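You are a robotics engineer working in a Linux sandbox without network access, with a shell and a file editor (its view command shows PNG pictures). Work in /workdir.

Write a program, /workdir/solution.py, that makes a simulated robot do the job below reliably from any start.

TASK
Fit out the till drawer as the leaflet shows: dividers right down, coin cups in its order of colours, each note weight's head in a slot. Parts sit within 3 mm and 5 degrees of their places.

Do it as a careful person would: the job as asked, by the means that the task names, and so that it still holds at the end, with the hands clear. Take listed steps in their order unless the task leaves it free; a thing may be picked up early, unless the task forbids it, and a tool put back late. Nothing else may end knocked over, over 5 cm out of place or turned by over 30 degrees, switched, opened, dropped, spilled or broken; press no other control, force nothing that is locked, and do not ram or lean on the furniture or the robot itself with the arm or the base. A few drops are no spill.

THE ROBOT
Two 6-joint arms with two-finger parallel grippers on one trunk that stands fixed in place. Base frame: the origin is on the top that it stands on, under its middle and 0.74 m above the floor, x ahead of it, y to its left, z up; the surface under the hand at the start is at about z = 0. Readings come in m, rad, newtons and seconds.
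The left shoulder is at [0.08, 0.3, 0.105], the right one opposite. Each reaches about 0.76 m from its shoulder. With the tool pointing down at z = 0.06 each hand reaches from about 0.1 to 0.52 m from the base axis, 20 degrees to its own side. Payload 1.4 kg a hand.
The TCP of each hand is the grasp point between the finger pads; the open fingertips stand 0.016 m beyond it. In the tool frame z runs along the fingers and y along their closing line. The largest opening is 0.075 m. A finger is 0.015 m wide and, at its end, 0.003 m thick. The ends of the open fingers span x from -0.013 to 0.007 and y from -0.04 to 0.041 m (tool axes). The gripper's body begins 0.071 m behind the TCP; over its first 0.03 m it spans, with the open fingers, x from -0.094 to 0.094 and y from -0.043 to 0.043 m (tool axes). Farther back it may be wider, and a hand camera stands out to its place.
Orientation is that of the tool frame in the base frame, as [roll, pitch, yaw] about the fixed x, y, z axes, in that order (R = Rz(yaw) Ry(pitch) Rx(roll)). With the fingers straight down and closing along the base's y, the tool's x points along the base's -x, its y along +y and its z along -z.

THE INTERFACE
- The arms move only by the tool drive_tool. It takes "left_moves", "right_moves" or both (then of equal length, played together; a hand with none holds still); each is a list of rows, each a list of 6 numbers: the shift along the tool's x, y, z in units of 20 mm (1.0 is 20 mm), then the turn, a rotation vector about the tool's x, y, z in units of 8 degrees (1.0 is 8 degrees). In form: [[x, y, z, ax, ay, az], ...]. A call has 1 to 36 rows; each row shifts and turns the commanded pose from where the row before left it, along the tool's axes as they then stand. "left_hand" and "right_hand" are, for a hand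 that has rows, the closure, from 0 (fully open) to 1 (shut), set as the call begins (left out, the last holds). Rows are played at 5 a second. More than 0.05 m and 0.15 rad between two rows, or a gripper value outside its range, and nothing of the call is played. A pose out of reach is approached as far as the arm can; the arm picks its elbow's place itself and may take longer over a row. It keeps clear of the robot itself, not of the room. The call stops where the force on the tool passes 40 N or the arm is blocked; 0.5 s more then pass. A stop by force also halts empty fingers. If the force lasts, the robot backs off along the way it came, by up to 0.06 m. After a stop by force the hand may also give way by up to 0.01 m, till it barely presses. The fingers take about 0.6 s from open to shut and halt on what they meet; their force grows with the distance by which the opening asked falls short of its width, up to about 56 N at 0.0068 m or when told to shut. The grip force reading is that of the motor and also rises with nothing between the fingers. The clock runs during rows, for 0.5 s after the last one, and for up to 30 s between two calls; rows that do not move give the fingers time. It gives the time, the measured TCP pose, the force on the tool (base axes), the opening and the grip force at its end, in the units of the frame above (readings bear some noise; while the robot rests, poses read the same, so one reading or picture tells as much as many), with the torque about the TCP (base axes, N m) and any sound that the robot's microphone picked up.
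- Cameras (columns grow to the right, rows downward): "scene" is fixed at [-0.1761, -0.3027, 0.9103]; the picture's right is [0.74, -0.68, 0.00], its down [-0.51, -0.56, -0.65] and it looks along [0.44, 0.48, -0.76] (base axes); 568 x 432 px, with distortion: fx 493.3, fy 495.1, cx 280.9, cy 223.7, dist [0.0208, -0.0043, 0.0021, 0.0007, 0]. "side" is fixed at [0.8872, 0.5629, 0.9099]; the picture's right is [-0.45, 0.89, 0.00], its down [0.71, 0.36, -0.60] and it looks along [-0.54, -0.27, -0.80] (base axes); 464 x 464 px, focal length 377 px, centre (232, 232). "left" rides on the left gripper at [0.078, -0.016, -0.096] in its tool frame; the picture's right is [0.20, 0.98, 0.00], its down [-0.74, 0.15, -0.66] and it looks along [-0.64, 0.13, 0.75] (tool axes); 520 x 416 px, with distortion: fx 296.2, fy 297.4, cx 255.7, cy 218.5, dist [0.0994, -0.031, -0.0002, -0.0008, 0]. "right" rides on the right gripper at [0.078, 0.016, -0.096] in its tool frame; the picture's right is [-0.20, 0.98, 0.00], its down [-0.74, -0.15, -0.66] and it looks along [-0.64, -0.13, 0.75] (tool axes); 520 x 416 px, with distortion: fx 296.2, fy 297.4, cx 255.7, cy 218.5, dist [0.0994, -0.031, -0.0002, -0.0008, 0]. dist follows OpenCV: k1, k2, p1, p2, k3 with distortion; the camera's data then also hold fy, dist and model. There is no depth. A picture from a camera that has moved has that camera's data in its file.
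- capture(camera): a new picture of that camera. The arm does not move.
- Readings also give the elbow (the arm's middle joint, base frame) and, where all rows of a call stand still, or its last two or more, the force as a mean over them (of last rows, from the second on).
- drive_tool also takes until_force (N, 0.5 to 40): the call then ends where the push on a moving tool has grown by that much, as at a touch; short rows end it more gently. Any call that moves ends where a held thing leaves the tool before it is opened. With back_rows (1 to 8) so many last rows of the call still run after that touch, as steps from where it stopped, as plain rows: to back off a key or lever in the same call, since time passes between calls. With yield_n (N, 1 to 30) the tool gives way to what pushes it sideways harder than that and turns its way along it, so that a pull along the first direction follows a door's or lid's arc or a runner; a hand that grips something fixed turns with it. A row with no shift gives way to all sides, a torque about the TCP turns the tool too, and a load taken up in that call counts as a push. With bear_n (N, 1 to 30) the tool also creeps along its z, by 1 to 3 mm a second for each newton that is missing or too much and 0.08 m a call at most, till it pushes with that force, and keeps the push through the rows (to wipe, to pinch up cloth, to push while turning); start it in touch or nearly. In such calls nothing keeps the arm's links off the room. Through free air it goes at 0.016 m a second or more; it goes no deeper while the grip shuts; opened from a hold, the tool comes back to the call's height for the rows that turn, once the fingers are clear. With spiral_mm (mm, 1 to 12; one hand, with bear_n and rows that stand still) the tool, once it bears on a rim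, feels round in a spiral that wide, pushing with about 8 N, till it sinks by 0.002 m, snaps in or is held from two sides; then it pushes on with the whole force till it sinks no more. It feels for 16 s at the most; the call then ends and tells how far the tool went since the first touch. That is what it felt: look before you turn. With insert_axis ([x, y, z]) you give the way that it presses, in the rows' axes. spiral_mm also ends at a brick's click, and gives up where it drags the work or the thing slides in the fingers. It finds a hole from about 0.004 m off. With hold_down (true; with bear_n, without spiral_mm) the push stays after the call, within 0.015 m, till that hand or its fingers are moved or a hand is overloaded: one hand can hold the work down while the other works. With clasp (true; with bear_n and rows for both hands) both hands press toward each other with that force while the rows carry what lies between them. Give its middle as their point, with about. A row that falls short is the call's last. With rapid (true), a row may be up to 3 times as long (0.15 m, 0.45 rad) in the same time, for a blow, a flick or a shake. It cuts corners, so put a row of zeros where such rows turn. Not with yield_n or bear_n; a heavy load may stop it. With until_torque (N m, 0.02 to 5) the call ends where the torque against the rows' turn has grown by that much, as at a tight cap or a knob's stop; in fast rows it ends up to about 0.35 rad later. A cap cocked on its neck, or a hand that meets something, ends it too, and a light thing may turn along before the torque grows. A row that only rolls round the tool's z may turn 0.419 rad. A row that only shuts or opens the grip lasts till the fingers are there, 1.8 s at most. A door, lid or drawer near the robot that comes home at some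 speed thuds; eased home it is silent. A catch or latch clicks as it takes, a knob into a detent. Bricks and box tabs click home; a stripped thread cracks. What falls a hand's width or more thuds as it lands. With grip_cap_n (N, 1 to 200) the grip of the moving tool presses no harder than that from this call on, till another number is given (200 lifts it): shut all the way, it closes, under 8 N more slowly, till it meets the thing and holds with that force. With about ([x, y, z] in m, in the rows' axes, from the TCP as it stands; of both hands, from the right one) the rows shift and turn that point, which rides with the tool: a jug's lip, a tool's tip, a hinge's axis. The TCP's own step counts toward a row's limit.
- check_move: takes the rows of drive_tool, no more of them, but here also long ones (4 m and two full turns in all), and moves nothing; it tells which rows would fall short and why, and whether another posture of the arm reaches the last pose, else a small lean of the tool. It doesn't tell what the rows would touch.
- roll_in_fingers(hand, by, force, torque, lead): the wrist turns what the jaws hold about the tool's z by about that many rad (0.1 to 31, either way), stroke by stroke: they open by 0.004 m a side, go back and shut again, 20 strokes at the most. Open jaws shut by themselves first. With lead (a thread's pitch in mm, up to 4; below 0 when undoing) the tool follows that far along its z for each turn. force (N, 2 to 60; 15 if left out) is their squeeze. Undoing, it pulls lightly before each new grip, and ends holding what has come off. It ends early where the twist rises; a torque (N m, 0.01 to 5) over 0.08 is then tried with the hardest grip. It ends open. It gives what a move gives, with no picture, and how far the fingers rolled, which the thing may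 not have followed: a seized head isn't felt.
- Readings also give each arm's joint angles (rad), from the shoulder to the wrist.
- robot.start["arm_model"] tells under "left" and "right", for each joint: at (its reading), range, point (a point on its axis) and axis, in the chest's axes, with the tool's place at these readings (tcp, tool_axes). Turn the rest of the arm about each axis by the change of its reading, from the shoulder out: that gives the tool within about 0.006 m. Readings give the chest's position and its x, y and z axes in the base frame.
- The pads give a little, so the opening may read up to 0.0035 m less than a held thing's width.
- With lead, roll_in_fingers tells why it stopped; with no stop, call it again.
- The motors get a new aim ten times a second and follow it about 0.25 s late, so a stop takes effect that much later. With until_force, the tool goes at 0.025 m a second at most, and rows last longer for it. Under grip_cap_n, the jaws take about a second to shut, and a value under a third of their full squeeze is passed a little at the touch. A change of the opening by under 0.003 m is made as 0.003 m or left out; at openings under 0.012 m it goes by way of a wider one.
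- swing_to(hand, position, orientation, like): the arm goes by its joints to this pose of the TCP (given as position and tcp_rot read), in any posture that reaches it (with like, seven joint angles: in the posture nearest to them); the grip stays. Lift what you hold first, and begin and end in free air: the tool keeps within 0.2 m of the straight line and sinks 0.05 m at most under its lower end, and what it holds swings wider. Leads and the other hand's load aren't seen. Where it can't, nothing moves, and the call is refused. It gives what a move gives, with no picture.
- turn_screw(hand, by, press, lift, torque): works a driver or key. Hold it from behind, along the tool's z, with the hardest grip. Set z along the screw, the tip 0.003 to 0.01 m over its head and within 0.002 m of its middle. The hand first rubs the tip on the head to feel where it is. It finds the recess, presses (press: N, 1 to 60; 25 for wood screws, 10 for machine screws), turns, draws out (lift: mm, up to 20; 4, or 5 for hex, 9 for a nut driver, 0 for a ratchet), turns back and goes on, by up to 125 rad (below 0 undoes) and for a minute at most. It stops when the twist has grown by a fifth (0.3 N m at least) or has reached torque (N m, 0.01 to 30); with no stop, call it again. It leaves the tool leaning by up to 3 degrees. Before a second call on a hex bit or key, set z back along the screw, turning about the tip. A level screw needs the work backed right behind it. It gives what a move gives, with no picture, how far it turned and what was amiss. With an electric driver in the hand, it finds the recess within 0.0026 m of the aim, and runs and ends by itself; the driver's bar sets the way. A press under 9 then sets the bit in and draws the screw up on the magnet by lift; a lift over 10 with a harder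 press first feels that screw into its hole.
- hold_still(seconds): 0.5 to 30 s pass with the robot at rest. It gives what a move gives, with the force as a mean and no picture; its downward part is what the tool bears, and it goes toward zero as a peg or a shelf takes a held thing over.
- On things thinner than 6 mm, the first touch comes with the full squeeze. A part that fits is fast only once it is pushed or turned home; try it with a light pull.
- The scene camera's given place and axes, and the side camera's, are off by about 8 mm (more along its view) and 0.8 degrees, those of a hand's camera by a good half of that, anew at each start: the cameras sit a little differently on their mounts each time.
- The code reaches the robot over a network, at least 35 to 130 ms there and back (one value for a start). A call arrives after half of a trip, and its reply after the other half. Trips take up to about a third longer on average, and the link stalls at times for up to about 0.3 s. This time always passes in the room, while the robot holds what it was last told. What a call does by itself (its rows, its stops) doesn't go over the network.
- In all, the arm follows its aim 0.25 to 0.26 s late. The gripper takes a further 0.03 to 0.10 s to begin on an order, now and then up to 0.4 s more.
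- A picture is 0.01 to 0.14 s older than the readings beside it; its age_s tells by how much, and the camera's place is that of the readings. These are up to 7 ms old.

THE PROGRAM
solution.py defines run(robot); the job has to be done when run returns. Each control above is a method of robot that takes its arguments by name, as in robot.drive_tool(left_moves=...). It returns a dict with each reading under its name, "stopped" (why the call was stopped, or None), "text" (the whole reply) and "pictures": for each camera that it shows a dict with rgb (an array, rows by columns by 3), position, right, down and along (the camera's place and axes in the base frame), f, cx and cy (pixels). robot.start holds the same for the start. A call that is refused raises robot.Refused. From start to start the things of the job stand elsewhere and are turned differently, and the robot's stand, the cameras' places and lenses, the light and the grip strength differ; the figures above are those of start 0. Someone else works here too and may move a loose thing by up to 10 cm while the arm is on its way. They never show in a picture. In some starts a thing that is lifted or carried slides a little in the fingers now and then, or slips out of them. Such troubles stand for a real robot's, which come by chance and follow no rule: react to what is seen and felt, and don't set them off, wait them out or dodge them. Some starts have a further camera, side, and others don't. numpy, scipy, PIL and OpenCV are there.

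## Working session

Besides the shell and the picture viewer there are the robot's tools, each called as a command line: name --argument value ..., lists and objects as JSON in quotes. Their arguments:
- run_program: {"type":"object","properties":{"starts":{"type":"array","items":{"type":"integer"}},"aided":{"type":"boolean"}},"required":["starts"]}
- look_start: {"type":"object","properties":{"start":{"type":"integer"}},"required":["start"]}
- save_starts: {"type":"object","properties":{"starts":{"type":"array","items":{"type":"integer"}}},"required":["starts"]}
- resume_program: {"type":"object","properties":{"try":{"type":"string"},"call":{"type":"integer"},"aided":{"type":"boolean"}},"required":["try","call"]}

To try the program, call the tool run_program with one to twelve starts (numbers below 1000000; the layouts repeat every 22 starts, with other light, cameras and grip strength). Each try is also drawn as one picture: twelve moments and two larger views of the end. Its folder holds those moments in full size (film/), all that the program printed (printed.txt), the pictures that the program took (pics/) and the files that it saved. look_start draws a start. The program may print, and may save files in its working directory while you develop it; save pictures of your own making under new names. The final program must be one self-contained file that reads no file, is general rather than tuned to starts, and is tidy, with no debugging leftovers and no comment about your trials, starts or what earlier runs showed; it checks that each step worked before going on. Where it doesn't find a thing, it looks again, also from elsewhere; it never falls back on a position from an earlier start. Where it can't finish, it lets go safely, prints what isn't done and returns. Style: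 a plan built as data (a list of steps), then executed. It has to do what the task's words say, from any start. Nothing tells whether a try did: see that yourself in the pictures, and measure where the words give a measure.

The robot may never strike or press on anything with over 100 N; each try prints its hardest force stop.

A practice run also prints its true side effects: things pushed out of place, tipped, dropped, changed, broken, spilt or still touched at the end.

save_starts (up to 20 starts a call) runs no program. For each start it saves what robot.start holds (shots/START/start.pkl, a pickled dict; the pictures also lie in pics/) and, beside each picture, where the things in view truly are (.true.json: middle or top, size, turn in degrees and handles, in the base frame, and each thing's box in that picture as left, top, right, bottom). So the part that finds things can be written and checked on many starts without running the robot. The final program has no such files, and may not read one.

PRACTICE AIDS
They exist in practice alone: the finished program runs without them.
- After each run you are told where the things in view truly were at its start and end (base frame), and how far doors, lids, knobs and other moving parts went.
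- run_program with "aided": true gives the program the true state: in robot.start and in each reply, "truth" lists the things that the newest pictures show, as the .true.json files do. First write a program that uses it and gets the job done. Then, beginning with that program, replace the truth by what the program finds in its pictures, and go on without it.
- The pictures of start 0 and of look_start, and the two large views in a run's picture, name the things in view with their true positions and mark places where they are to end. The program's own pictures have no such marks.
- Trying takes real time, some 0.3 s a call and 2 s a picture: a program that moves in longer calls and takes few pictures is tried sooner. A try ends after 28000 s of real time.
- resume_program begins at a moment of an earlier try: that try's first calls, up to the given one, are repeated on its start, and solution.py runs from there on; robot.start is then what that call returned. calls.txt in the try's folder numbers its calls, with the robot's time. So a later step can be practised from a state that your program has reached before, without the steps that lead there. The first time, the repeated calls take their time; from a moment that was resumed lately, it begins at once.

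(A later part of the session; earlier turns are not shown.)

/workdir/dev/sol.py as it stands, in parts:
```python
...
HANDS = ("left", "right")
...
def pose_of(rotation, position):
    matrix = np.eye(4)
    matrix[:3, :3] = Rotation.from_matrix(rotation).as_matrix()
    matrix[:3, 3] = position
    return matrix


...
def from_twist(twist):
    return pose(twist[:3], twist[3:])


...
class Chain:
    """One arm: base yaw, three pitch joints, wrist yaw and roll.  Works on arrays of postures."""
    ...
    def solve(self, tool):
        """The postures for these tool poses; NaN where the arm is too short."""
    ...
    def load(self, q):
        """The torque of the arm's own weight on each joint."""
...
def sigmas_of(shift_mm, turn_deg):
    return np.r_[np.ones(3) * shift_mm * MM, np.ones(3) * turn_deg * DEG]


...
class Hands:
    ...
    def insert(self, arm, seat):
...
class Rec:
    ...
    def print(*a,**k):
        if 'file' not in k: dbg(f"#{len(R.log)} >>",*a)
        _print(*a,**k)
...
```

```bash
cd /workdir; cat dev/inst.py; sed -n 1,90p runs/024_start5/dbg.txt | cut -c1-200
```

```text
import time
def f1(x): return '['+' '.join(f'{v:.1f}' for v in np.ravel(x))+']'
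def tw(T): d=to_twist(T); return f1(d[:3]*1e3)+f1(d[3:]/DEG)
def things_of(R):
    seen={}
    for r in [R.start]+[e['reply'] for e in R.log]:
        for x in r.get('truth') or []: seen[(x['name'],*np.round(x['centre'],2))]=x
    return list(seen.values())
def true_z(R,room,part):
    """true foot/top, and the estimate's error against the truth, in the drawer's frame"""
    for e in R.log[::-1][:3]:
        T=e['reply'].get('truth') or []
        ts=[t for t in T if t['name']==part.name or 'cup' in part.name and t['name']=='coin cup']
        ds=[t for t in T if t['name']=='till drawer']
        if ts:
            t=min(ts,key=lambda t:np.linalg.norm(t['centre']-part.middle))
            if np.linalg.norm(t['centre']-part.middle)<0.04:
                out=f"{t['foot_top_z'][0]*1e3-8:.0f}/{(t['foot_top_z'][1]-part.shape.bounds[2,1])*1e3-8:.0f}"
                if ds:
                    rel=part.seen_from(room.drawer); z=carry(rel,part.shape.corners)[:,2]
                    er=np.r_[(carry(rel,part.shape.middle)-carry(inverse(true_pose(ds[0])),t['centre']))[:2],z.min()-t['foot_top_z'][0],z.max()-t['foot_top_z'][1]]*1e3
                    out+=' E'+','.join(f'{v:.0f}' for v in er).replace('-0','0')
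                return out
    return '?'
def wrapm(obj,name,before=None,after=None):
    f=getattr(obj,name)
    def g(*a,**k):
        if before: before(*a,**k)
        r=f(*a,**k)
        if after: after(r,*a,**k)
        return r
    setattr(obj,name,g)
def instrument(R,F):
    room,eyes,scout,hands=F.room,F.eyes,F.scout,F.hands; t0=time.time()
    S={'seat':None,'fits':[]}
    wrapm(eyes,'track',after=lambda r,v,*a: S['fits'].append(' '.join(f"{p.name[0]}{f.score*100:.0f}" for p,f in r.items() if p is room.drawer or p is S.get('part'))))
    def wa(r,arms,parts):
        n=len(arms); f=S['fits']; S['fits']=[' '.join(f[:n])+(' | '+' '.join(f[-n:]) if len(f)>n else '')]
    wrapm(eyes,'watch',lambda *a: S['fits'].clear(),wa)
    def pk(leg): S['part']=leg.part; dbg(f"#{len(R.log)} PICK {leg.part.name} {leg.arm.hand} cost {leg.cost:.1f} final {leg.final} spot {f1(leg.grip.spot[:3,3]*1e3)} lean {np.arcsin((inverse(leg.grip.spot)@leg.grip.pose)[2,0])/DEG:.0f} t={time.time()-t0:.0f}")
    for a in room.arms.values():
        def sf(o,a=a,**k):
            if o==0 and S.get('leg'): S['at']=tw(inverse(S['leg'].part.pose@S['leg'].grip.pose)@a.tool.pose)
        wrapm(a,'set_fingers',sf,lambda r,o,a=a,**k: o==0 and dbg('   at grip',S['at'],*S['fits'][-2:],f'opening {a.opening*1e3:.1f}'))
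        wrapm(a,'settle',lambda T,a=a: S.update(what='hov'))
        wrapm(a,'glide',lambda P,*x,**k: S.update(what=f'go{len(P)}'))
        wrapm(a,'rise',after=lambda *x: S.update(what='up'))
        wrapm(a,'send',after=lambda r,*x,**k: r or dbg(f"#{len(R.log)} STOP",R.log[-1]['reply']['stopped'],R.log[-1]['reply']['text'][:160].replace('\n',' ')))
    wrapm(hands,'pick',lambda leg:(pk(leg),S.update(leg=leg,seat=None)))
    wrapm(hands,'insert',lambda arm,seat:(S.update(seat=seat),S.pop('way',0)))
    wrapm(hands,'set_down',lambda arm,place:(S.update(seat=None),dbg('   set down at',tw(place))))
    wrapm(hands,'hover',lambda arm,seat,way: S.update(way=way))
    wrapm(scout,'locate',lambda p: dbg(f"#{len(R.log)} locate",p.name,end=' '),lambda r,p: dbg(f"-> #{len(R.log)}",tw(p.pose) if p.known else None))
    wrapm(hands,'let_go',after=lambda r,arm,parent,fl: dbg(f"#{len(R.log)} LEFT",tw(S['part'].local if S['seat'] is None else inverse(S['seat'])@S['part'].local),'T'+true_z(R,room,S['part']),*S['fits'][-2:]))
    def chk(r,arm,*a):
        if S['seat'] is None or 'way' not in S: dbg(f"#{len(R.log)}",tw(arm.held.pose),*S['fits'][-2:]); return
        way=S['way']; what=S.pop('what',''); d=hands.misses(arm,S['seat'],way,way.hover if what=='hov' else np.eye(4))
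        T=inverse(S['seat'])@arm.held.seen_from(room.drawer); g=arm.held.grip
        Fo=[e['reply'] for e in R.log if e['call']=='drive_tool'][-1][arm.hand+'_ft_force']; h=to_twist(inverse(g.spot)@inverse(g.pose@arm.held.local)@g.spot)/sigmas_of(1,1)
        dbg(f"#{len(R.log)} {what}",f1(d[0])+f1(d[-1]),f'r{to_twist(T)[3]/DEG:.0f} h'+','.join(f'{v:.0f}' for v in h[[0,2,4,5]]),f'F{Fo[2]:.0f}','T'+true_z(R,room,arm.held),*S['fits'][-2:])
    wrapm(hands,'check',after=chk)
    return S
_run=run; _Fitter=Fitter; _print=print
def run(robot):
    global Fitter,print
    R=Rec(robot)
    def Fitter(r): F=_Fitter(r); instrument(R,F); return F
    def print(*a,**k):
        if 'file' not in k: dbg(f"#{len(R.log)} >>",*a)
        _print(*a,**k)
    try: _run(R)
    finally: R.start['all']=things_of(R); R.save()
#38 locate drawer -> #41 [316.4 50.5 -0.4][0.1 -0.0 -94.1]
#41 locate rack -> #43 [332.2 402.4 0.1][-0.0 -0.0 -66.3]
#43 PICK long divider left cost 1.1 final True spot [22.0 0.0 33.0] lean -16 t=135
   at grip [-0.2 0.1 -0.1][-0.0 0.3 -0.2] l77 opening 5.2
#54 [270.5 51.3 81.6][-0.0 0.5 -93.0] d78 l75 d55 l59 | d78 l79 d69 l63
#57 hov [-1.4 -1.5 -2.3][-1.4 -1.5 1.0] r9 h-0,1,0,-0 F1 T55/58 E0,0,-1,0 d78 l69 d72 l62
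#60 hov [1.3 0.5 -0.5][1.3 -1.0 0.4] r9 h-0,1,0,-0 F2 T56/57 E-1,0,0,0 d78 l66 d72 l62
#63 hov [0.7 1.1 0.2][0.7 -0.3 -1.2] r9 h-0,1,0,0 F1 T55/58 E-1,0,0,-1 d78 l66 d72 l62
#68 go4 [3.2 0.2 51.4][3.3 1.0 42.5] r1 h-0,1,0,0 F1 T42/52 E0,0,0,-1 d78 l65 d72 l66
#71 up [2.6 -0.3 69.0][2.7 1.8 61.6] r0 h-0,1,0,0 F-4 T61/70 E0,0,1,-1 d78 l68 d72 l67
#74 hov [0.1 4.5 1.9][0.1 2.8 -0.5] r-9 h-0,1,1,0 F1 T56/59 E-1,0,0,0 d80 l70 d73 l65
#77 hov [0.7 0.4 -0.1][0.7 0.0 -0.9] r-9 h-0,1,1,0 F1 T56/57 E0,-1,0,0 d79 l72 d72 l66
#82 go4 [0.4 0.1 32.6][0.4 -0.4 36.7] r-1 h-0,1,1,0 F1 T33/37 E0,0,0,0 d77 l65 d75 l67
#85 go1 [0.2 0.2 3.7][0.2 0.6 5.5] r0 h-0,1,1,0 F2 T4/6 E-1,-1,0,0 d77 l58 d76 l66 | d77 l65 d76 l66
#90 LEFT [0.0 -0.2 -0.2][-0.8 0.1 -0.0] T0/0 E-1,-1,-1,0 d77 l69 d74 l69
#90 PICK short divider left cost 0.9 final True spot [0.0 0.0 33.0] lean -16 t=257
   at grip [-0.1 -0.3 0.3][0.1 -0.1 -0.0] s81 opening 5.0
#106 [322.6 136.6 83.7][0.6 0.6 -3.4] d82 s70 d64 s47 | d81 s70 d67 s49
#109 hov [2.8 3.9 -0.8][2.8 2.2 0.0] r-9 h0,-1,-1,-0 F1 T56/57 E-1,0,0,0 d78 s70 d64 s59 | d78 s70 d66 s60
#112 hov [0.1 0.0 -2.3][0.1 0.2 -1.6] r-9 h0,-1,-1,-0 F2 T54/56 E-1,0,0,-1 d71 s63 d65 s63
#116 go4 [2.2 0.0 40.1][2.2 0.2 41.0] r0 h0,-1,-1,-0 F-2 T41/41 E-1,0,-1,0 d81 s68 d63 s41 | d82 s69 d65 s42
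#119 go1 [0.4 0.1 27.4][0.4 0.0 27.5] r0 h1,-1,-1,-0 F1 T27/28 E-1,-1,0,0 d75 s61 d63 s45 | d76 s64 d65 s45
#123 go4 [0.8 -0.2 18.3][0.8 0.5 17.8] r1 h1,-1,-1,-0 F-1 T18/19 E-1,0,0,-1 d78 s61 d64 s46 | d80 s65 d65 s45
#126 go1 [0.1 -0.1 1.5][0.1 0.1 1.9] r0 h1,-1,-1,-0 F1 T2/2 E-1,0,0,0 d77 s56 d65 s57 | d79 s69 d66 s56
#131 LEFT [0.9 -0.2 -0.5][-0.3 0.5 -0.1] T0/0 E-1,1,-2,1 d85 s80 d65 s68
#131 PICK short divider left cost 1.0 final True spot [0.0 0.0 33.0] lean -16 t=367
   at grip [-0.3 -2.6 -1.5][-0.2 -0.2 -0.1] s84 opening 5.0
#143 [319.7 47.2 87.5][-0.4 0.3 -3.7] d79 s74 d62 s58 | d79 s78 d68 s57
#146 hov [3.1 0.8 -2.0][3.1 1.2 -1.5] r-9 h-1,2,-0,0 F2 T55/56 E-2,0,0,-1 d79 s73 d61 s64
#149 hov [1.1 1.3 -1.0][1.1 0.4 -0.4] r-9 h-1,2,-0,0 F1 T56/57 E-2,0,0,0 d79 s70 d63 s61
#152 hov [0.2 -0.3 -2.9][0.2 0.0 -1.5] r-9 h-1,2,-0,-0 F1 T55/56 E-1,0,-1,-1 d78 s70 d63 s62
#155 hov [0.2 0.8 -0.6][0.2 0.2 0.5] r-9 h-1,2,-0,-0 F1 T57/58 E-2,0,-1,-1 d78 s69 d64 s61
#160 go4 [4.6 -0.9 51.0][4.6 -0.8 48.0] r-0 h-1,2,-1,-0 F-1 T49/52 E-1,0,-1,-1 d79 s67 d65 s58 | d79 s75 d67 s56
#163 up [6.8 -5.2 76.3][6.9 -5.4 70.9] r-1 h-1,2,-1,-0 F-3 T71/77 E-2,0,0,-1 d79 s66 d66 s61
#166 hov [1.6 -2.3 4.5][1.6 -2.8 3.1] r8 h-1,2,-1,-0 F1 T60/62 E-2,0,0,-1 d77 s72 d68 s51 | d77 s73 d70 s52
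#169 hov [0.5 0.5 -0.5][0.5 -0.3 -0.3] r9 h-1,2,-1,-0 F1 T57/57 E-1,0,-1,0 d76 s71 d69 s51 | d76 s73 d70 s51
#174 go4 [5.5 -20.7 51.1][5.7 -19.1 43.0] r-4 h-1,2,-0,-0 F7 T43/53 E-1,0,0,-2 d78 s65 d66 s65
#177 up [9.1 -21.6 78.6][9.4 -20.8 68.5] r-4 h-1,2,0,-0 F-4 T69/79 E-1,1,-1,0 d78 s64 d66 s68
#180 hov [0.9 2.7 -8.6][0.9 2.3 -6.2] r-8 h-1,2,0,-0 F0 T49/51 E-1,0,-1,0 d76 s65 d65 s60 | d76 s76 d66 s57
#183 hov [0.6 -2.0 1.4][0.6 -1.7 1.4] r-9 h-1,2,0,-0 F1 T58/59 E-1,0,0,-1 d78 s65 d66 s64
#186 hov [0.8 1.1 -4.4][0.8 0.7 -2.8] r-9 h-1,2,-0,-0 F1 T53/54 E-1,0,-1,0 d77 s68 d67 s65
#189 hov [-0.8 -0.6 -2.1][-0.8 -0.2 -0.8] r-9 h-1,2,-0,-0 F1 T56/56 E-1,0,-2,0 d77 s65 d67 s64
#194 go4 [6.7 -4.8 61.7][6.8 -4.8 55.0] r-2 h-1,2,-0,-0 F-2 T55/63 E-1,0,0,-1 d77 s64 d67 s55 | d77 s77 d67 s53
#197 up [12.5 -9.8 86.0][12.8 -10.9 74.7] r-3 h-1,2,-0,-0 F-3 T75/87 E-1,0,0,-1 d79 s64 d68 s67
#200 hov [2.3 -1.6 12.0][2.4 -1.7 7.4] r8 h-1,2,0,-0 F1 T65/69 E-1,0,-1,0 d79 s68 d69 s48 | d79 s70 d70 s52
#203 hov [0.6 0.3 5.3][0.6 -0.8 3.6] r8 h-1,2,0,-0 F0 T61/63 E-1,0,-1,-1 d78 s71 d70 s51 | d78 s72 d71 s51
#206 hov [0.3 -0.4 1.4][0.3 -0.3 0.4] r9 h-1,2,-0,-0 F2 T58/59 E-1,0,-1,-1 d76 s70 d71 s53 | d76 s72 d72 s56
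#211 go4 [5.7 -21.3 51.3][5.8 -20.4 43.3] r-4 h-1,2,1,-0 F9 T43/53 E-1,0,0,-2 d77 s61 d67 s66
#214 up [13.6 -23.6 86.1][14.0 -23.8 73.0] r-5 h-1,2,1,-0 F-4 T73/86 E-1,0,0,0 d79 s62 d67 s63
#217 hov [-0.5 2.5 -11.9][-0.4 2.7 -6.7] r-8 h-1,2,1,-0 F2 T46/51 E-1,0,-1,-1 d77 s62 d66 s62
#220 hov [0.3 -1.0 -5.7][0.3 -1.3 -3.3] r-9 h-1,2,1,-0 F1 T52/54 E-1,0,-1,0 d78 s62 d66 s65
#223 hov [-1.4 0.6 -6.1][-1.3 0.4 -3.9] r-8 h-1,2,1,-0 F1 T51/53 E-1,0,-1,0 d77 s62 d67 s64
#226 hov [-0.4 0.7 -3.8][-0.4 -0.1 -3.2] r-9 h-1,2,1,-0 F1 T53/54 E0,0,0,0 d80 s64 d67 s65
#229 hov [0.4 -0.8 0.9][0.4 0.3 0.7] r-9 h-1,2,1,-0 F1 T57/59 E-1,0,0,-1 d79 s63 d67 s66
#234 go4 [7.9 -5.9 62.4][8.0 -6.3 54.6] r-2 h-1,2,1,-0 F-2 T55/63 E-1,0,-1,-1 d76 s61 d68 s62
#237 up [15.0 -12.0 88.3][15.4 -13.1 74.6] r-3 h-1,2,1,-0 F-2 T74/89 E-1,0,0,-1 d79 s61 d68 s68
#240 hov [3.7 -1.5 14.7][3.8 -2.7 10.0] r7 h-1,2,1,-0 F1 T67/72 E-1,0,0,0 d78 s69 d69 s50 | d78 s70 d70 s50
#243 hov [2.5 -1.0 7.1][2.5 -1.3 4.6] r8 h-1,2,1,-0 F0 T62/64 E-1,0,-1,0 d78 s72 d70 s51 | d78 s72 d71 s51
#246 hov [2.1 -2.3 2.9][2.1 -2.5 2.1] r9 h-1,2,1,-0 F2 T59/60 E-1,0,0,0 d78 s73 d70 s51 | d78 s74 d71 s52
#249 hov [-0.1 -0.9 -7.3][-0.1 -0.4 -4.3] r9 h-1,2,1,-0 F1 T50/53 E-1,0,-1,0 d76 s67 d69 s52 | d76 s68 d70 s53
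#252 hov [-0.8 0.6 -5.8][-0.7 0.7 -3.3] r10 h-1,2,1,-0 F2 T51/54 E0,0,0,0 d76 s68 d70 s53 | d76 s69 d71 s53
#257 go4 [5.2 -17.7 51.4][5.4 -17.5 43.3] r-3 h-1,2,2,-0 F11 T43/53 E-1,0,0,-2 d75 s60 d67 s67 | d76 s61 d68 s67
#260 up [13.0 -19.3 82.0][13.3 -20.5 69.9] r-4 h-1,2,2,-0 F-3 T70/82 E-1,0,0,0 d79 s62 d67 s67
#263 hov [0.2 2.1 -2.1][0.2 1.8 -1.8] r-9 h-1,2,2,-0 F2 T55/56 E-1,0,-1,-1 d78 s62 d66 s67
#266 hov [-1.5 -0.9 0.1][-1.5 -1.0 -0.3] r-9 h-1,2,2,-0 F2 T56/58 E-1,-1,0,-1 d78 s64 d66 s65
#269 hov [0.6 0.6 0.2][0.6 0.7 -0.5] r-9 h-1,2,2,-0 F1 T56/58 E-1,0,0,-1 d79 s61 d66 s68
#274 go4 [8.7 -6.8 62.3][8.8 -6.7 53.7] r-2 h-1,2,2,-0 F-3 T54/63 E0,-1,0,-1 d78 s64 d67 s60
#277 up [16.7 -13.6 94.5][17.2 -14.0 78.9] r-3 h-1,2,2,-0 F-3 T79/95 E0,0,0,-1 d81 s60 d68 s69
#280 hov [3.2 -0.6 -6.1][3.3 -0.8 -2.7] r10 h-1,2,2,-0 F2 T51/55 E-1,0,-1,-1 d79 s70 d69 s49 | d79 s71 d70 s52
#283 hov [0.9 -1.3 -11.5][1.0 -1.8 -6.4] r10 h-1,2,2,-0 F3 T45/51 E-1,0,0,-1 d76 s68 d70 s52 | d77 s71 d70 s52
#286 hov [3.6 -0.4 -5.8][3.6 0.5 -5.2] r10 h-1,2,2,-0 F3 T51/53 E-1,0,0,-1 d77 s71 d69 s51 | d77 s72 d70 s52
#289 hov [1.2 0.8 -5.7][1.2 0.3 -4.7] r9 h-1,2,2,-0 F3 T51/53 E-1,0,0,-1 d78 s71 d68 s51 | d78 s72 d69 s51
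#292 hov [-1.9 -1.5 -6.5][-1.9 -1.6 -2.6] r9 h-1,2,2,-0 F1 T51/55 E-1,0,-1,-1 d79 s71 d69 s55 | d79 s73 d70 s56
#297 go4 [0.8 -18.8 51.5][0.8 -18.0 51.5] r-4 h-1,2,1,-0 F8 T52/52 E0,0,-1,0 d78 s59 d66 s68 | d78 s65 d67 s69
#300 up [10.4 -21.9 83.4][10.5 -21.9 77.4] r-6 h-1,2,1,-0 F-3 T77/84 E-1,0,0,-1 d79 s61 d65 s68
#300 >> the short dividers: the short divider did not go in; trying again
   set down at [230.0 557.9 0.0][0.0 0.0 20.0]
#306 [224.5 535.9 73.9][-1.2 1.9 20.4] d0 s72 d0 s63
#309 [231.1 536.7 10.6][0.2 -0.3 20.3] d0 s73 d0 s74
#312 [230.6 541.2 5.5][0.1 -0.2 19.8] d0 s74 d0 s74
#315 [228.3 532.4 -0.3][0.8 1.0 19.3] d0 s71 d0 s77
#320 LEFT [233.5 529.9 -0.4][0.1 0.7 19.0] T-8/-8 E1,2,-1,1 d0 s96 d0 s74
#320 PICK short divider left cost 1.0 final True spot [0.0 0.0 33.0] lean -16 t=858
   at grip [-1.6 -0.1 0.2][0.2 -0.4 -0.2] s71 opening 5.0
#338 [325.9 50.5 90.0][-0.3 0.1 -4.0] d78 s67 d71 s59 | d78 s67 d73 s60
#341 hov [7.6 4.9 0.6][7.6 4.7 1.1] r-9 h1,0,-1,-0 F2 T57/59 E-1,0,0,-1 d78 s65 d72 s69
#344 hov [4.8 2.0 1.1][4.8 3.5 0.2] r-9 h1,1,-1,-0 F1 T57/59 E-1,0,0,-1 d77 s67 d73 s70
#347 hov [1.5 2.9 -0.5][1.5 3.8 -1.0] r-9 h1,1,-1,-0 F0 T55/57 E0,0,1,-1 d78 s66 d73 s68
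#350 hov [0.2 -1.3 -0.5][0.2 -1.1 -0.7] r-9 h1,0,-1,-0 F1 T56/58 E-1,0,0,-2 d77 s64 d73 s69
#355 go4 [8.7 -6.1 53.0][8.7 -7.1 49.0] r-1 h1,0,-1,-0 F-2 T49/54 E0,0,0,-1 d72 s64 d73 s64
```

```bash
cd /workdir; ls runs/024_start5 runs/024_start5/film; cat dev/rp.py; cat dev/sv.py; cat dev/rec.py
```

```text
runs/024_start5:
calls.txt
dbg.txt
film
film.png
log.pkl
pics
printed.txt
solution.py

runs/024_start5/film:
00_0s.png
01_45s.png
02_88s.png
03_137s.png
04_209s.png
05_295s.png
06_373s.png
07_526s.png
08_746s.png
09_927s.png
10_1090s.png
11_1244s.png
"""replay a run with the run's own solution and keep drawn views: rp.py RUN idx..."""
import sys; sys.path.insert(0,'/workdir/dev')
from tools import *
import importlib.util,os
def load_sol(run):
    d=glob.glob(f'/workdir/runs/{run}*')[0]
    spec=importlib.util.spec_from_file_location('sol',d+'/solution.py'); m=importlib.util.module_from_spec(spec); sys.modules['sol']=m; spec.loader.exec_module(m); return m
if __name__=='__main__':
    run=sys.argv[1]; idx=[int(a) for a in sys.argv[2:]]
    sol=load_sol(run); R=Replay(run,max(idx)+1); os.chdir('/tmp'); ims=[]
    tr=sol.Eyes.track
    def track(self,view,*a):
        r=tr(self,view,*a)
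        if R.i-1 in idx: ims.append(label(draw(self,view,sc=float(os.environ.get("SC",1.2))),R.i-1))
        return r
    sol.Eyes.track=track
    try: sol.run(R)
    except End: pass
    tile(ims,2)
"""offline views from snapshots. sv.py RUN part_index idx... draws crops around the part"""
import sys; sys.path.insert(0,'/workdir/dev')
from tools import *
import sol, os
from sol import *
SH=[DRAWER,RACK,LEAFLET,LONG,SHORT,SHORT,SHORT]+[CUP]*4+[WEIGHT]*4
PA=['green wood','birch','white wood']+['walnut']*4+list(CUP_COLOURS)+['brass']*4
class P:
    def __init__(s,k): s.shape,s.paint=SH[k],PA[k]
class Run:
    def __init__(s,run):
        s.snap=pickle.load(open(f'/workdir/dev/snap_{run}.pkl','rb')); s.st,s.log=pickle.load(open(glob.glob(f'/workdir/runs/{run}*/log.pkl')[0],'rb'))
    def view(s,i):
        r=s.snap[i]; p=dict(s.log[i]['reply']['pictures'][r['cam']]); p['rgb']=cv2.imdecode(p['rgb'],1); v=View(p,None); v.tints+=r['tints']; return v
    def hider(s,i,k):
        r=s.snap[i]; keep=np.linalg.norm(r['balls'],axis=1)>0.055; radii=np.tile(BALL_RADII,2)
        def hidden(pts):
            out=behind_balls(np.zeros(3),pts,r['balls'][keep],radii[keep]+MM)
            for j,T in r['poses'].items():
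                if j!=k and len(pts) and np.linalg.norm(T[:3,3]-pts[0])<0.45:
                    into=inverse(T); out|=SH[j].hides(into[:3,3],np.maximum(carry(into,pts),(-1,-1,SH[j].floor)))
            return out
        return hidden
    def crop(s,i,k,T=None,size=380,dots=True):
        v=s.view(i); T=s.snap[i]['poses'][k] if T is None else T
        px=np.clip(v.project(carry(T,SH[k].corners)),0,v.size); c=(px.min(0)+px.max(0))/2; w=max(np.ptp(px,axis=0).max()*1.15,60); sc=size/w
        M=np.array([[sc,0,size/2-sc*c[0]],[0,sc,size/2-sc*c[1]]]); im=cv2.warpAffine(np.clip(v.image[...,::-1]*255,0,255).astype(np.uint8),M,(size,size),flags=cv2.INTER_CUBIC)
        if dots:
            L=outline(v,SH[k],T,s.hider(i,k))
            for q,w in zip(L.pixels,L.inward): cv2.circle(im,tuple(np.round((M@[*q,1])*8).astype(int)),7,(0,255,0) if w else (255,0,255),-1,cv2.LINE_AA,3)
        sc=[m['fit'][2] for m in s.snap[i]['meas'] if m['k']==k]
        return label(im,f"{i} {s.snap[i]['cam'][0]} "+' '.join(f'{x*100:.0f}' for x in sc))
if __name__=='__main__':
    R=Run(sys.argv[1]); ims=[]
    for i in map(int,sys.argv[3:]):
        k=int(sys.argv[2]) if sys.argv[2]!='-' else R.snap[i]['meas'][-1]['k']; ims.append(R.crop(i,k))
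    tile(ims,4)


# ---- dev: recorder and truth helpers
import pickle
class Rec:
    def __init__(s,robot): s.robot=robot; s.start=robot.start; s.Refused=robot.Refused; s.log=[]; s.truth=robot.start.get('truth'); s.tag=''
    def __getattr__(s,name):
        f=getattr(s.robot,name)
        def call(**k):
            r=f(**k); e={a:b for a,b in r.items() if a!='pictures'}
            e['pictures']={c:{**p,'rgb':cv2.imencode('.png',p['rgb'],[cv2.IMWRITE_PNG_COMPRESSION,1])[1]} for c,p in r.get('pictures',{}).items()}
            s.log.append(dict(call=name,args=k,reply=e,tag=s.tag))
            if r.get('truth'): s.truth=r['truth']
            return r
        return call
    def save(s): pickle.dump((s.start,s.log),open('log.pkl','wb'))
def true_pose(t):
    T=flat_pose(*t['centre'][:2],t['yaw']*DEG,t['foot_top_z'][0])
    return T@flat_pose(0,0.013) if t['name']=='till drawer' else T
SHAPES={'till drawer':DRAWER,'divider rack':RACK,'long divider':LONG,'short divider':SHORT,'coin cup':CUP,'note weight':WEIGHT,'till drawer leaflet':Shape([(-210,210,-97,97,0,265)],spacing=50)}
def truth_for(room,things):
    """true poses for each part (lists of alternatives)"""
    out={}
    for p in room.parts:
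        nm={'drawer':'till drawer','rack':'divider rack','leaflet':'till drawer leaflet'}.get(p.name,'coin cup' if 'cup' in p.name else p.name)
        out[p]=[true_pose(t)@(flat_pose(0,-0.097)@LEAFLET_LEAN if p.name=='leaflet' else np.eye(4)) for t in things if t['name']==nm]
    return out
def off_by(p,T,Ts):
    best=None
    for U in Ts:
        for F in [U]+([U@flat_pose(0,0,np.pi)] if 'cup' in p.name or 'long' in p.name else []):
            d=to_twist(inverse(F)@T); d=np.r_[d[:3]*1e3,d[3:]/DEG]
            if best is None or np.abs(d[:3]).sum()+np.abs(d[3:]).sum()*0.2<np.abs(best[:3]).sum()+np.abs(best[3:]).sum()*0.2: best=d
    return best
_dbg=[]
def dbg(*a,**k):
    if not _dbg: _dbg.append(open('dbg.txt','w'))
    print(*a,file=_dbg[0],flush=True,**k)
```

```bash
cd /workdir; cat dev/tools.py
```

```text
import sys, pickle, glob, json, time
sys.path.insert(0,'/workdir/dev')
import numpy as np, cv2
np.set_printoptions(precision=3,suppress=True,linewidth=180)
def tile(ims,cols,out='/workdir/dev/m.png'):
    ims=list(ims); H=max(i.shape[0] for i in ims); W=max(i.shape[1] for i in ims)
    ims=[np.pad(i,((0,H-i.shape[0]),(0,W-i.shape[1]),(0,0))) for i in ims]
    while len(ims)%cols: ims.append(np.zeros_like(ims[0]))
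    cv2.imwrite(out,np.vstack([np.hstack(ims[i:i+cols]) for i in range(0,len(ims),cols)]))
def start(s): return pickle.load(open(f'/workdir/shots/{s}/start.pkl','rb'))
def truth(s):
    out={}
    for f in glob.glob(f'/workdir/shots/{s}/pics/*.true.json'):
        for t in json.load(open(f))['things']: out[(t['name'],*t['centre'])]=t
    return list(out.values())
def load(run):
    st,log=pickle.load(open(glob.glob(f'/workdir/runs/{run}*/log.pkl')[0],'rb'))
    for e in log:
        for p in e['reply']['pictures'].values(): p['rgb']=cv2.imdecode(p['rgb'],1)
    return st,log
def pics(log): return [(i,c,p) for i,e in enumerate(log) for c,p in e['reply']['pictures'].items()]
def label(im,t,sc=1):
    im=cv2.resize(im,None,fx=sc,fy=sc,interpolation=cv2.INTER_AREA if sc<1 else cv2.INTER_CUBIC) if sc!=1 else im.copy()
    cv2.putText(im,str(t),(3,14),0,0.5,(0,255,255),1); return im
def draw(eyes,view,parts=None,sc=1.0,crop=None):
    import sol
    im=cv2.resize((view.image[:,:,::-1]*255).astype(np.uint8),None,fx=sc,fy=sc,interpolation=cv2.INTER_CUBIC)
    for p in parts or eyes.room.parts:
        if not p.known: continue
        L=sol.outline(view,p.shape,p.seen_from(view.camera),eyes.hider(view,p))
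        for q,w in zip(L.pixels,L.inward): cv2.circle(im,tuple(np.round(((q+.5)*sc-.5)*8).astype(int)),5,(0,255,0) if w else (255,0,255),-1,cv2.LINE_AA,3)
    if crop: x,y,w,h=[int(c*sc) for c in crop]; im=im[y:y+h,x:x+w]
    return im
RUNS=['010_start46']+[f'011_start{s}' for s in (66,47,48,53,54,58,60,62,64,65)]
class End(BaseException): pass
class Replay:
    """feeds a recorded run's replies back"""
    class Refused(Exception): pass
    def __init__(s,run,upto=None): s.start,s.log=load(run); s.i=0; s.upto=upto or len(s.log)
    def __getattr__(s,name):
        def call(**k):
            if s.i>=s.upto: raise End
            e=s.log[s.i]; s.i+=1
            if e['call']!=name: print('diverged at',s.i,name,e['call']); raise End
            if e['reply'].get('refused'): raise s.Refused(e['reply']['refused'])
            return e['reply']
        return call
```

```bash
cd /workdir; sed -n 1,75p runs/024_start6/dbg.txt | cut -c1-130
```

```text
#38 locate drawer -> #41 [283.8 58.8 0.2][0.1 -0.1 -95.2]
#41 locate rack -> #43 [335.8 395.6 0.1][0.1 -0.0 -84.3]
#43 PICK long divider left cost 1.1 final True spot [22.0 0.0 33.0] lean -16 t=132
   at grip [0.1 0.2 -1.4][-0.1 0.6 -0.1] l71 opening 5.1
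#54 [238.0 65.0 82.6][0.1 1.4 -95.3] d82 l69 d83 l71
#57 hov [1.9 0.9 2.5][2.0 1.2 -2.6] r9 h0,2,0,0 F2 T54/60 E0,0,0,-1 d79 l63 d84 l68
#60 hov [-0.6 -0.1 -2.1][-0.6 -0.5 -0.4] r9 h0,2,0,0 F1 T55/57 E0,0,-1,0 d79 l60 d83 l69 | d79 l64 d83 l69
#65 go4 [8.7 -7.8 52.3][9.2 0.9 36.6] r-1 h0,1,1,0 F-0 T37/53 E0,0,0,-1 d78 l59 d85 l75 | d78 l65 d85 l74
#68 up [7.5 -8.0 76.4][7.9 1.7 63.7] r-1 h0,2,1,0 F-2 T64/77 E0,0,0,-1 d81 l63 d83 l68
#71 hov [0.1 2.1 0.9][0.1 0.8 -0.8] r-9 h-0,2,1,0 F1 T56/59 E0,-1,0,-1 d80 l65 d86 l82
#74 hov [-0.0 -0.8 -2.8][-0.0 0.3 0.7] r-9 h-0,2,1,0 F0 T55/58 E0,0,-1,0 d80 l66 d85 l82
#77 hov [-0.3 0.2 3.4][-0.3 0.9 1.7] r-9 h-0,2,1,0 F1 T59/62 E0,0,-1,-2 d81 l66 d85 l80
#80 hov [0.4 0.2 -1.9][0.4 -0.0 -2.1] r-9 h-0,2,1,0 F1 T55/57 E0,0,-1,-2 d80 l70 d86 l83
#85 go4 [1.3 -0.1 40.5][1.3 -0.2 41.7] r1 h-1,1,1,0 F1 T41/42 E1,0,-1,0 d78 l60 d85 l70
#88 go1 [2.1 1.0 14.6][2.1 0.7 13.7] r2 h-1,1,-0,0 F5 T14/14 E0,0,0,1 d78 l51 d85 l68 | d78 l64 d87 l70
#91 go1 [2.0 0.9 13.6][2.0 0.7 12.9] r2 h-0,1,-0,0 F10 T13/13 E0,0,0,1 d78 l52 d85 l69 | d78 l66 d87 l71
#94 go1 [1.9 0.8 13.3][1.9 0.8 12.9] r2 h-0,1,-0,0 F10 T13/13 E0,0,0,0 d78 l51 d85 l68 | d78 l64 d87 l70
#97 go1 [1.8 0.7 13.1][1.8 0.8 12.7] r2 h-0,1,-1,0 F9 T13/13 E0,0,0,0 d78 l52 d86 l69 | d78 l65 d88 l71
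#100 go1 [1.8 0.7 12.9][1.8 0.9 12.7] r2 h-0,1,-1,0 F9 T13/13 E0,0,0,0 d78 l50 d86 l69 | d78 l62 d88 l71
#103 go1 [1.9 0.6 12.8][1.9 0.7 12.2] r1 h-0,1,-1,0 F9 T13/13 E0,0,-1,0 d78 l53 d86 l69 | d78 l65 d87 l71
#106 up [0.8 -3.9 72.3][1.3 -2.1 54.7] r1 h0,2,3,0 F-3 T55/73 E0,0,0,-1 d80 l58 d83 l71 | d80 l69 d83 l72
#109 hov [1.6 -7.9 3.1][1.6 -7.8 4.6] r9 h-0,2,3,0 F2 T60/62 E0,0,0,-1 d79 l65 d82 l70
#112 hov [1.0 -5.9 -2.1][1.0 -4.8 0.3] r9 h-0,2,3,0 F2 T55/58 E0,0,-1,-1 d79 l62 d83 l69
#115 hov [0.8 -2.4 1.5][0.8 -2.1 0.7] r9 h-0,2,3,0 F2 T58/59 E0,0,-1,-1 d79 l63 d83 l69
#118 hov [0.2 1.0 -0.9][0.2 0.1 -0.3] r9 h-0,2,3,0 F2 T57/57 E0,-1,-1,0 d79 l65 d83 l69
#123 go4 [1.2 -0.7 37.4][1.3 0.3 43.2] r2 h-0,2,3,0 F-1 T39/44 E0,0,-2,-1 d78 l67 d86 l71
#126 go1 [2.0 0.9 14.1][2.0 0.4 13.1] r2 h-1,1,3,0 F8 T14/14 E0,0,-1,0 d76 l52 d86 l69 | d77 l64 d87 l71
#129 go1 [2.1 0.8 14.1][2.1 0.6 13.3] r2 h-1,1,2,0 F9 T14/14 E0,0,-1,0 d76 l54 d86 l68 | d76 l67 d87 l69
#132 go1 [2.2 0.7 13.9][2.2 0.5 13.2] r1 h-1,1,2,0 F11 T14/14 E1,0,-1,0 d76 l53 d86 l68 | d76 l66 d87 l69
#135 go1 [2.2 0.7 13.7][2.2 0.5 12.8] r1 h-1,1,2,0 F9 T13/13 E1,0,0,1 d76 l53 d87 l70 | d76 l66 d88 l71
#138 go1 [2.2 0.6 13.4][2.2 0.5 12.5] r1 h-1,1,2,0 F10 T13/13 E1,0,-1,0 d76 l56 d87 l70 | d76 l68 d88 l70
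#141 go1 [2.2 0.6 13.2][2.2 0.5 12.4] r1 h-1,1,2,0 F8 T13/13 E1,0,-1,0 d76 l55 d87 l68 | d76 l66 d88 l69
#144 up [1.5 -3.5 67.5][1.6 -0.9 61.0] r1 h-1,2,4,0 F-3 T61/68 E0,0,0,0 d80 l66 d82 l71
#147 hov [2.1 2.2 3.1][2.1 0.4 -2.5] r-8 h-1,2,4,0 F1 T54/59 E1,0,0,1 d80 l69 d85 l82
#150 hov [1.6 -1.0 0.5][1.6 -0.2 -0.9] r-9 h-1,2,4,0 F2 T55/59 E1,0,1,-2 d79 l71 d85 l82
#153 hov [1.1 0.5 0.0][1.1 -0.1 -0.9] r-9 h-1,2,4,0 F1 T56/58 E0,0,0,-1 d79 l70 d85 l81
#156 hov [0.2 -2.1 -1.7][0.2 -1.3 -1.5] r-9 h-1,2,4,0 F1 T55/57 E1,0,0,-2 d80 l69 d86 l83
#159 hov [-1.4 1.5 2.0][-1.4 1.3 1.3] r-9 h-1,2,4,0 F1 T58/60 E0,0,0,-1 d79 l72 d85 l82
#164 go4 [0.6 0.1 42.9][0.6 0.5 42.1] r-0 h-2,1,4,0 F1 T42/43 E1,1,0,0 d78 l65 d85 l73
#167 go1 [-1.4 0.2 1.0][-1.4 -0.2 4.5] r-0 h-2,1,4,0 F2 T0/4 E1,0,1,1 d77 l59 d86 l72 | d77 l62 d87 l72
#170 go1 [-0.3 0.0 2.4][-0.3 0.5 1.7] r0 h-2,5,5,0 F-0 T0/1 E1,0,2,1 d77 l49 d87 l72 | d77 l62 d87 l72
#175 LEFT [-0.7 -0.2 0.4][-0.6 0.1 -0.1] T0/0 E1,0,0,1 d80 l55 d84 l73 | d80 l55 d84 l73
#175 PICK short divider left cost 0.9 final True spot [0.0 0.0 33.0] lean -16 t=441
   at grip [0.5 0.8 -1.1][0.3 0.1 0.0] s75 opening 5.1
#191 [278.7 143.6 79.1][1.5 2.0 -5.2] d87 s61 d82 s63
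#194 hov [-0.4 -3.1 -2.4][-0.4 -3.5 -1.9] r-8 h-0,0,-0,0 F1 T55/55 E0,0,-1,0 d77 s62 d80 s74
#197 hov [-1.5 -2.2 -0.3][-1.5 -2.3 -0.8] r-9 h-0,0,-0,0 F2 T56/57 E0,0,0,0 d78 s62 d81 s75
#200 hov [-0.8 -2.3 -0.6][-0.8 -0.8 -0.4] r-9 h-0,0,-0,0 F2 T57/57 E0,-1,-1,-1 d78 s60 d81 s75 | d78 s70 d80 s75
#203 hov [-0.6 -0.5 1.1][-0.6 -0.2 1.0] r-9 h0,-0,-0,0 F2 T58/59 E0,0,0,-1 d77 s57 d82 s72 | d77 s67 d75 s72
#208 go4 [2.9 4.8 52.0][3.5 0.8 35.0] r-0 h-0,0,3,0 F3 T35/52 E0,0,0,0 d78 s52 d81 s64 | d78 s65 d81 s63
#211 up [-6.1 5.6 82.8][-5.5 1.4 67.4] r0 h-0,-0,3,0 F-2 T68/83 E-1,-1,-1,0 d83 s59 d82 s61 | d83 s64 d82 s61
#214 hov [-1.6 -0.5 -4.5][-1.6 -1.7 -2.4] r8 h-0,-0,3,0 F1 T53/55 E-1,0,-1,0 d82 s57 d82 s57 | d82 s65 d81 s57
#217 hov [-1.6 0.3 -2.4][-1.6 -0.2 -1.1] r9 h-0,-0,3,0 F0 T55/56 E-1,0,-1,0 d82 s54 d83 s49 | d82 s60 d81 s49
#220 hov [1.1 -1.7 0.4][1.1 -1.3 0.6] r9 h-0,-0,3,0 F1 T57/58 E-1,-1,0,-1 d84 s58 d82 s66 | d84 s65 d81 s65
#223 hov [0.1 0.5 -0.4][0.1 0.2 -0.0] r9 h-0,-0,3,0 F2 T57/57 E-1,-1,-1,0 d83 s56 d82 s63 | d83 s61 d81 s63
#227 go4 [-2.5 0.1 47.0][-2.5 0.3 43.5] r1 h0,-0,2,0 F1 T44/48 E-1,-1,-1,-1 d77 s49 d82 s59 | d77 s62 d81 s59
#230 up [-11.5 3.2 68.2][-11.5 4.8 66.7] r2 h0,-0,2,0 F-3 T67/69 E0,-1,0,-1 d84 s58 d81 s63 | d84 s65 d81 s63
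#233 hov [0.3 1.8 4.4][0.4 1.9 0.0] r-9 h-0,-0,2,0 F2 T57/62 E0,-1,0,-1 d80 s56 d82 s75 | d80 s72 d76 s73
#236 hov [1.1 1.5 1.2][1.1 1.8 0.4] r-9 h-0,0,2,0 F1 T57/58 E0,-1,0,0 d78 s54 d80 s71 | d78 s70 d74 s69
#239 hov [-0.5 -0.7 2.2][-0.5 -0.4 0.3] r-9 h-0,-0,2,0 F2 T57/60 E0,0,0,-1 d78 s54 d82 s72 | d78 s71 d73 s70
#243 go4 [0.0 8.2 51.5][0.0 6.5 51.6] r0 h-0,-0,1,0 F12 T52/52 E-1,-1,-1,0 d78 s51 d81 s65 | d78 s61 d75 s64
#246 up [-9.9 12.2 63.0][-9.9 11.0 65.0] r1 h0,-1,1,0 F-4 T63/65 E-1,0,0,0 d81 s52 d82 s64 | d81 s61 d83 s63
#249 hov [-1.8 -1.8 -3.6][-1.7 -2.6 -0.4] r8 h-0,-1,1,0 F2 T53/57 E-1,0,0,0 d81 s54 d83 s59 | d81 s61 d82 s59
#252 hov [-0.6 -1.9 -1.3][-0.6 -0.8 -0.6] r9 h-0,-1,1,0 F1 T56/56 E0,0,-1,0 d81 s56 d83 s55 | d81 s60 d82 s55
#255 hov [-0.8 0.5 -1.7][-0.8 0.5 -0.1] r9 h-0,-1,1,0 F2 T55/57 E-1,0,0,0 d81 s54 d82 s57 | d81 s58 d81 s57
#259 go4 [-2.3 -4.1 51.3][-2.3 -0.0 47.4] r1 h-0,-1,-1,0 F2 T47/52 E0,-1,0,-1 d79 s51 d82 s60 | d79 s67 d81 s50
#262 up [-15.3 -1.0 67.6][-15.2 4.7 65.2] r2 h0,-1,-1,0 F-4 T65/68 E0,-1,0,0 d82 s57 d81 s62 | d82 s66 d81 s55
#265 hov [0.6 2.4 4.3][0.7 2.1 1.1] r-8 h0,-1,-1,0 F2 T58/62 E-1,0,0,-1 d78 s55 d81 s76 | d78 s72 d77 s73
#268 hov [1.1 2.3 1.3][1.2 1.5 -1.5] r-9 h0,-1,-0,0 F2 T55/59 E0,-1,0,-1 d78 s57 d80 s73 | d78 s72 d75 s71
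#271 hov [-0.5 -0.5 0.1][-0.5 -0.1 -0.4] r-9 h0,-1,-0,0 F2 T57/58 E0,0,-1,-1 d77 s55 d75 s75 | d77 s71 d75 s74
#276 go4 [-0.8 10.1 51.5][-0.8 8.3 51.5] r1 h0,-1,-2,0 F12 T52/52 E0,-1,-1,0 d78 s52 d81 s66 | d78 s65 d76 s64
#279 up [-13.8 15.3 64.4][-13.8 13.5 66.6] r1 h0,-1,-2,0 F-3 T65/67 E-1,-1,-1,0 d79 s53 d81 s62 | d80 s64 d81 s60
#282 hov [-3.2 -2.4 -3.6][-3.2 -2.6 0.1] r8 h0,-1,-2,0 F2 T53/57 E-1,-1,0,0 d80 s53 d83 s58 | d80 s63 d82 s57
#285 hov [-1.5 -1.0 -3.1][-1.5 -1.0 -1.0] r9 h0,-1,-2,0 F0 T54/56 E0,0,-1,0 d80 s56 d83 s56 | d80 s63 d82 s56
#288 hov [0.5 -1.6 0.7][0.5 -1.9 -0.5] r9 h0,-1,-2,0 F2 T56/58 E-1,-1,0,0 d80 s56 d82 s56 | d80 s64 d81 s55
```

```bash
cd /workdir; cat > dev/fr.py <<'EOF'
"""fr.py: commanded vs read joints from logs -> dev/fr.pkl"""
import sys; sys.path.insert(0,'/workdir/dev')
from tools import *
import sol
from sol import *
def series(run):
    st,log=pickle.load(open(glob.glob(f'/workdir/runs/{run}*/log.pkl')[0],'rb'))
    ch={h:Chain(st,h) for h in HANDS}; cmd={h:None for h in HANDS}; out=[]
    def rd(r,h): return ch[h].solve(pose_of(Rotation.from_euler('xyz',r[h+'_tcp_rot']).as_matrix(),r[h+'_position']))
    last={h:rd(st,h) for h in HANDS}
    for i,e in enumerate(log):
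        a,r=e['args'],e['reply']
        if e['call']=='swing_to':
            h=a['hand']; cmd[h]=pose_of(Rotation.from_euler('xyz',a['orientation']).as_matrix(),a['position']); last[h]=rd(r,h)
        elif e['call']=='drive_tool':
            h='left' if 'left_moves' in a else 'right'
            if cmd[h] is None: continue
            qs=[ch[h].solve(cmd[h])]
            for row in a[h+'_moves']: cmd[h]=cmd[h]@from_twist(np.array(row)*sigmas_of(20,8)); qs.append(ch[h].solve(cmd[h]))
            q=rd(r,h)
            out.append(dict(i=i,hand=h,cmd=np.array(qs),before=last[h],read=q,load=ch[h].load(q),force=r[h+'_ft_force'],torque=r[h+'_ft_torque'],opening=r[h+'_opening'],stopped=r['stopped'],time=r['time']))
            last[h]=q
            if r['stopped']: cmd[h]=None
    return out,ch
if __name__=='__main__':
    D={}
    for run in sys.argv[1:]: D[run]=series(run)[0]
    pickle.dump(D,open('/workdir/dev/fr.pkl','wb'))
EOF
python dev/fr.py 023_start0 023_start10 024_start2 024_start3 024_start4 024_start5 024_start6
cat > /tmp/a.py <<'EOF'
import pickle,numpy as np,sys
np.set_printoptions(precision=0,suppress=True,linewidth=200)
D=pickle.load(open('/workdir/dev/fr.pkl','rb'))
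run,a,b=sys.argv[1],int(sys.argv[2]),int(sys.argv[3])
for e in D[run]:
    if a<=e['i']<=b and e['hand']=='left':
        c=e['cmd']; last=c[-1]-c[max(0,len(c)-6)]
        f=lambda v:' '.join(f'{x*1e3:4.0f}' for x in v)
        print(e['i'],len(c)-1,'| moved',f(e['read']-e['before']),'| last',f(last),'| cmd-read',f(c[-1]-e['read']))
EOF
python /tmp/a.py 024_start5 140 215
```

```text
143 23 | moved  -60 -107  245 -235 -124  -28 | last    9    9   29  -30    9    9 | cmd-read    6   -4   32  -19    5    8
146 16 | moved    2   -6    1    6   -2    6 | last    9    9   29  -30    9    9 | cmd-read    6  -10   40  -27    3    9
149 16 | moved    1   -1    7   -8   -6   -2 | last    9    9   29  -30    9    9 | cmd-read    6  -14   37  -23    5    9
152 16 | moved   -2   -3   -4    6   -1    1 | last    9    9   29  -30    9    9 | cmd-read   10  -18   42  -28    9   10
155 36 | moved  -26  -31   54  -32   13  -23 | last   14   15  -20   16   19    9 | cmd-read   11   -4    8   -2   13   -1
156 36 | moved   91  119 -151  119  127   48 | last    8   11  -14   11   10    6 | cmd-read    9  -12   17   -5    5   11
157 5 | moved    8    6   -5    0   11    6 | last    8   10   -9    1    2    8 | cmd-read    8   -9   13   -5   -4   12
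160 6 | moved    3   -0  -93   80    1    4 | last   -2   -2  -54   56   -0   -2 | cmd-read    5  -19   15   -5    7    4
163 22 | moved   59  109  -92  115  112   43 | last    8    8   28  -27    8    8 | cmd-read   10  -14   52  -29   14    9
166 17 | moved   -1    1   15   -5    2   -1 | last    8    8   28  -27    8    8 | cmd-read   12  -11   46  -25   14    8
169 36 | moved   25   37  -17  -50   -8   27 | last   -9  -18   24  -20  -12   -7 | cmd-read   -8  -25   79  -34  -22  -15
170 36 | moved  -64 -125  172 -167 -121  -48 | last  -10  -17   23  -20  -14   -8 | cmd-read  -13  -23   78  -10    3  -23
171 10 | moved  -14  -23   33  -31  -23  -13 | last   -6   -8   13   -6   -1   -6 | cmd-read  -12  -17   71    5   18  -21
174 7 | moved   -4    2 -106   94   -4   -1 | last   -0   -2  -59   61   -1   -0 | cmd-read   -3  -22   10    0   -8  -12
177 20 | moved  -79  -77  194 -125 -105  -50 | last    9    9   29  -30    9    9 | cmd-read    8  -30   43  -22    4   10
180 17 | moved    5  -13  -15    9   -9    5 | last    9    9   29  -30    9    9 | cmd-read    8  -27   55  -29    6    8
183 16 | moved   -8    1   18  -14   -5   -6 | last    9    9   29  -30    9    9 | cmd-read   13  -33   47  -21    9   13
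186 16 | moved    9   -0   -9   11    6    3 | last    9    9   29  -30    9    9 | cmd-read    8  -40   54  -28    5   11
189 36 | moved  -28  -40   40  -26   15  -27 | last   15   16  -20   16   20    9 | cmd-read    7  -20   22   -9    3    3
190 36 | moved   80  108 -141  108  108   47 | last    8   10  -12    7    7    6 | cmd-read   17  -16   21   -3   14   18
191 4 | moved    8    8  -13    7    2    8 | last    6    7   -6    0    1    6 | cmd-read   15  -17   28   -9   13   16
194 5 | moved    1    2  -85   56    1    6 | last   -7  -16  -80   57   -7   -6 | cmd-read    7  -35   33   -9    4    4
197 23 | moved   64  108  -91  142  128   39 | last    8    8   28  -27    8    8 | cmd-read   13  -15   60  -26   11   16
200 17 | moved   -0   12    5    3    0    5 | last    8    8   28  -27    8    8 | cmd-read   15  -17   59  -28   12   12
203 17 | moved    4    5    8   -7    4   -2 | last    8    8   28  -27    8    8 | cmd-read   12  -12   54  -24   10   11
206 36 | moved   19   44  -24  -49  -20   21 | last   -9  -17   24  -20  -12   -7 | cmd-read   -5  -28   93  -33  -13   -8
207 36 | moved  -68 -130  182 -172 -124  -42 | last  -11  -17   23  -20  -14   -8 | cmd-read   -7  -20   83   -5   14  -22
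208 10 | moved  -11  -18   26  -26  -21  -11 | last   -6   -7   13   -6   -1   -6 | cmd-read   -9  -19   83    5   28  -22
211 7 | moved   -7    2 -127   99   -3   -4 | last   -0   -2  -59   61   -1   -0 | cmd-read    0  -23   32   -5   -9   -9
214 21 | moved  -75  -68  211 -120 -109  -52 | last    9    9   29  -30    9    9 | cmd-read   11  -37   53  -25    8   14
```

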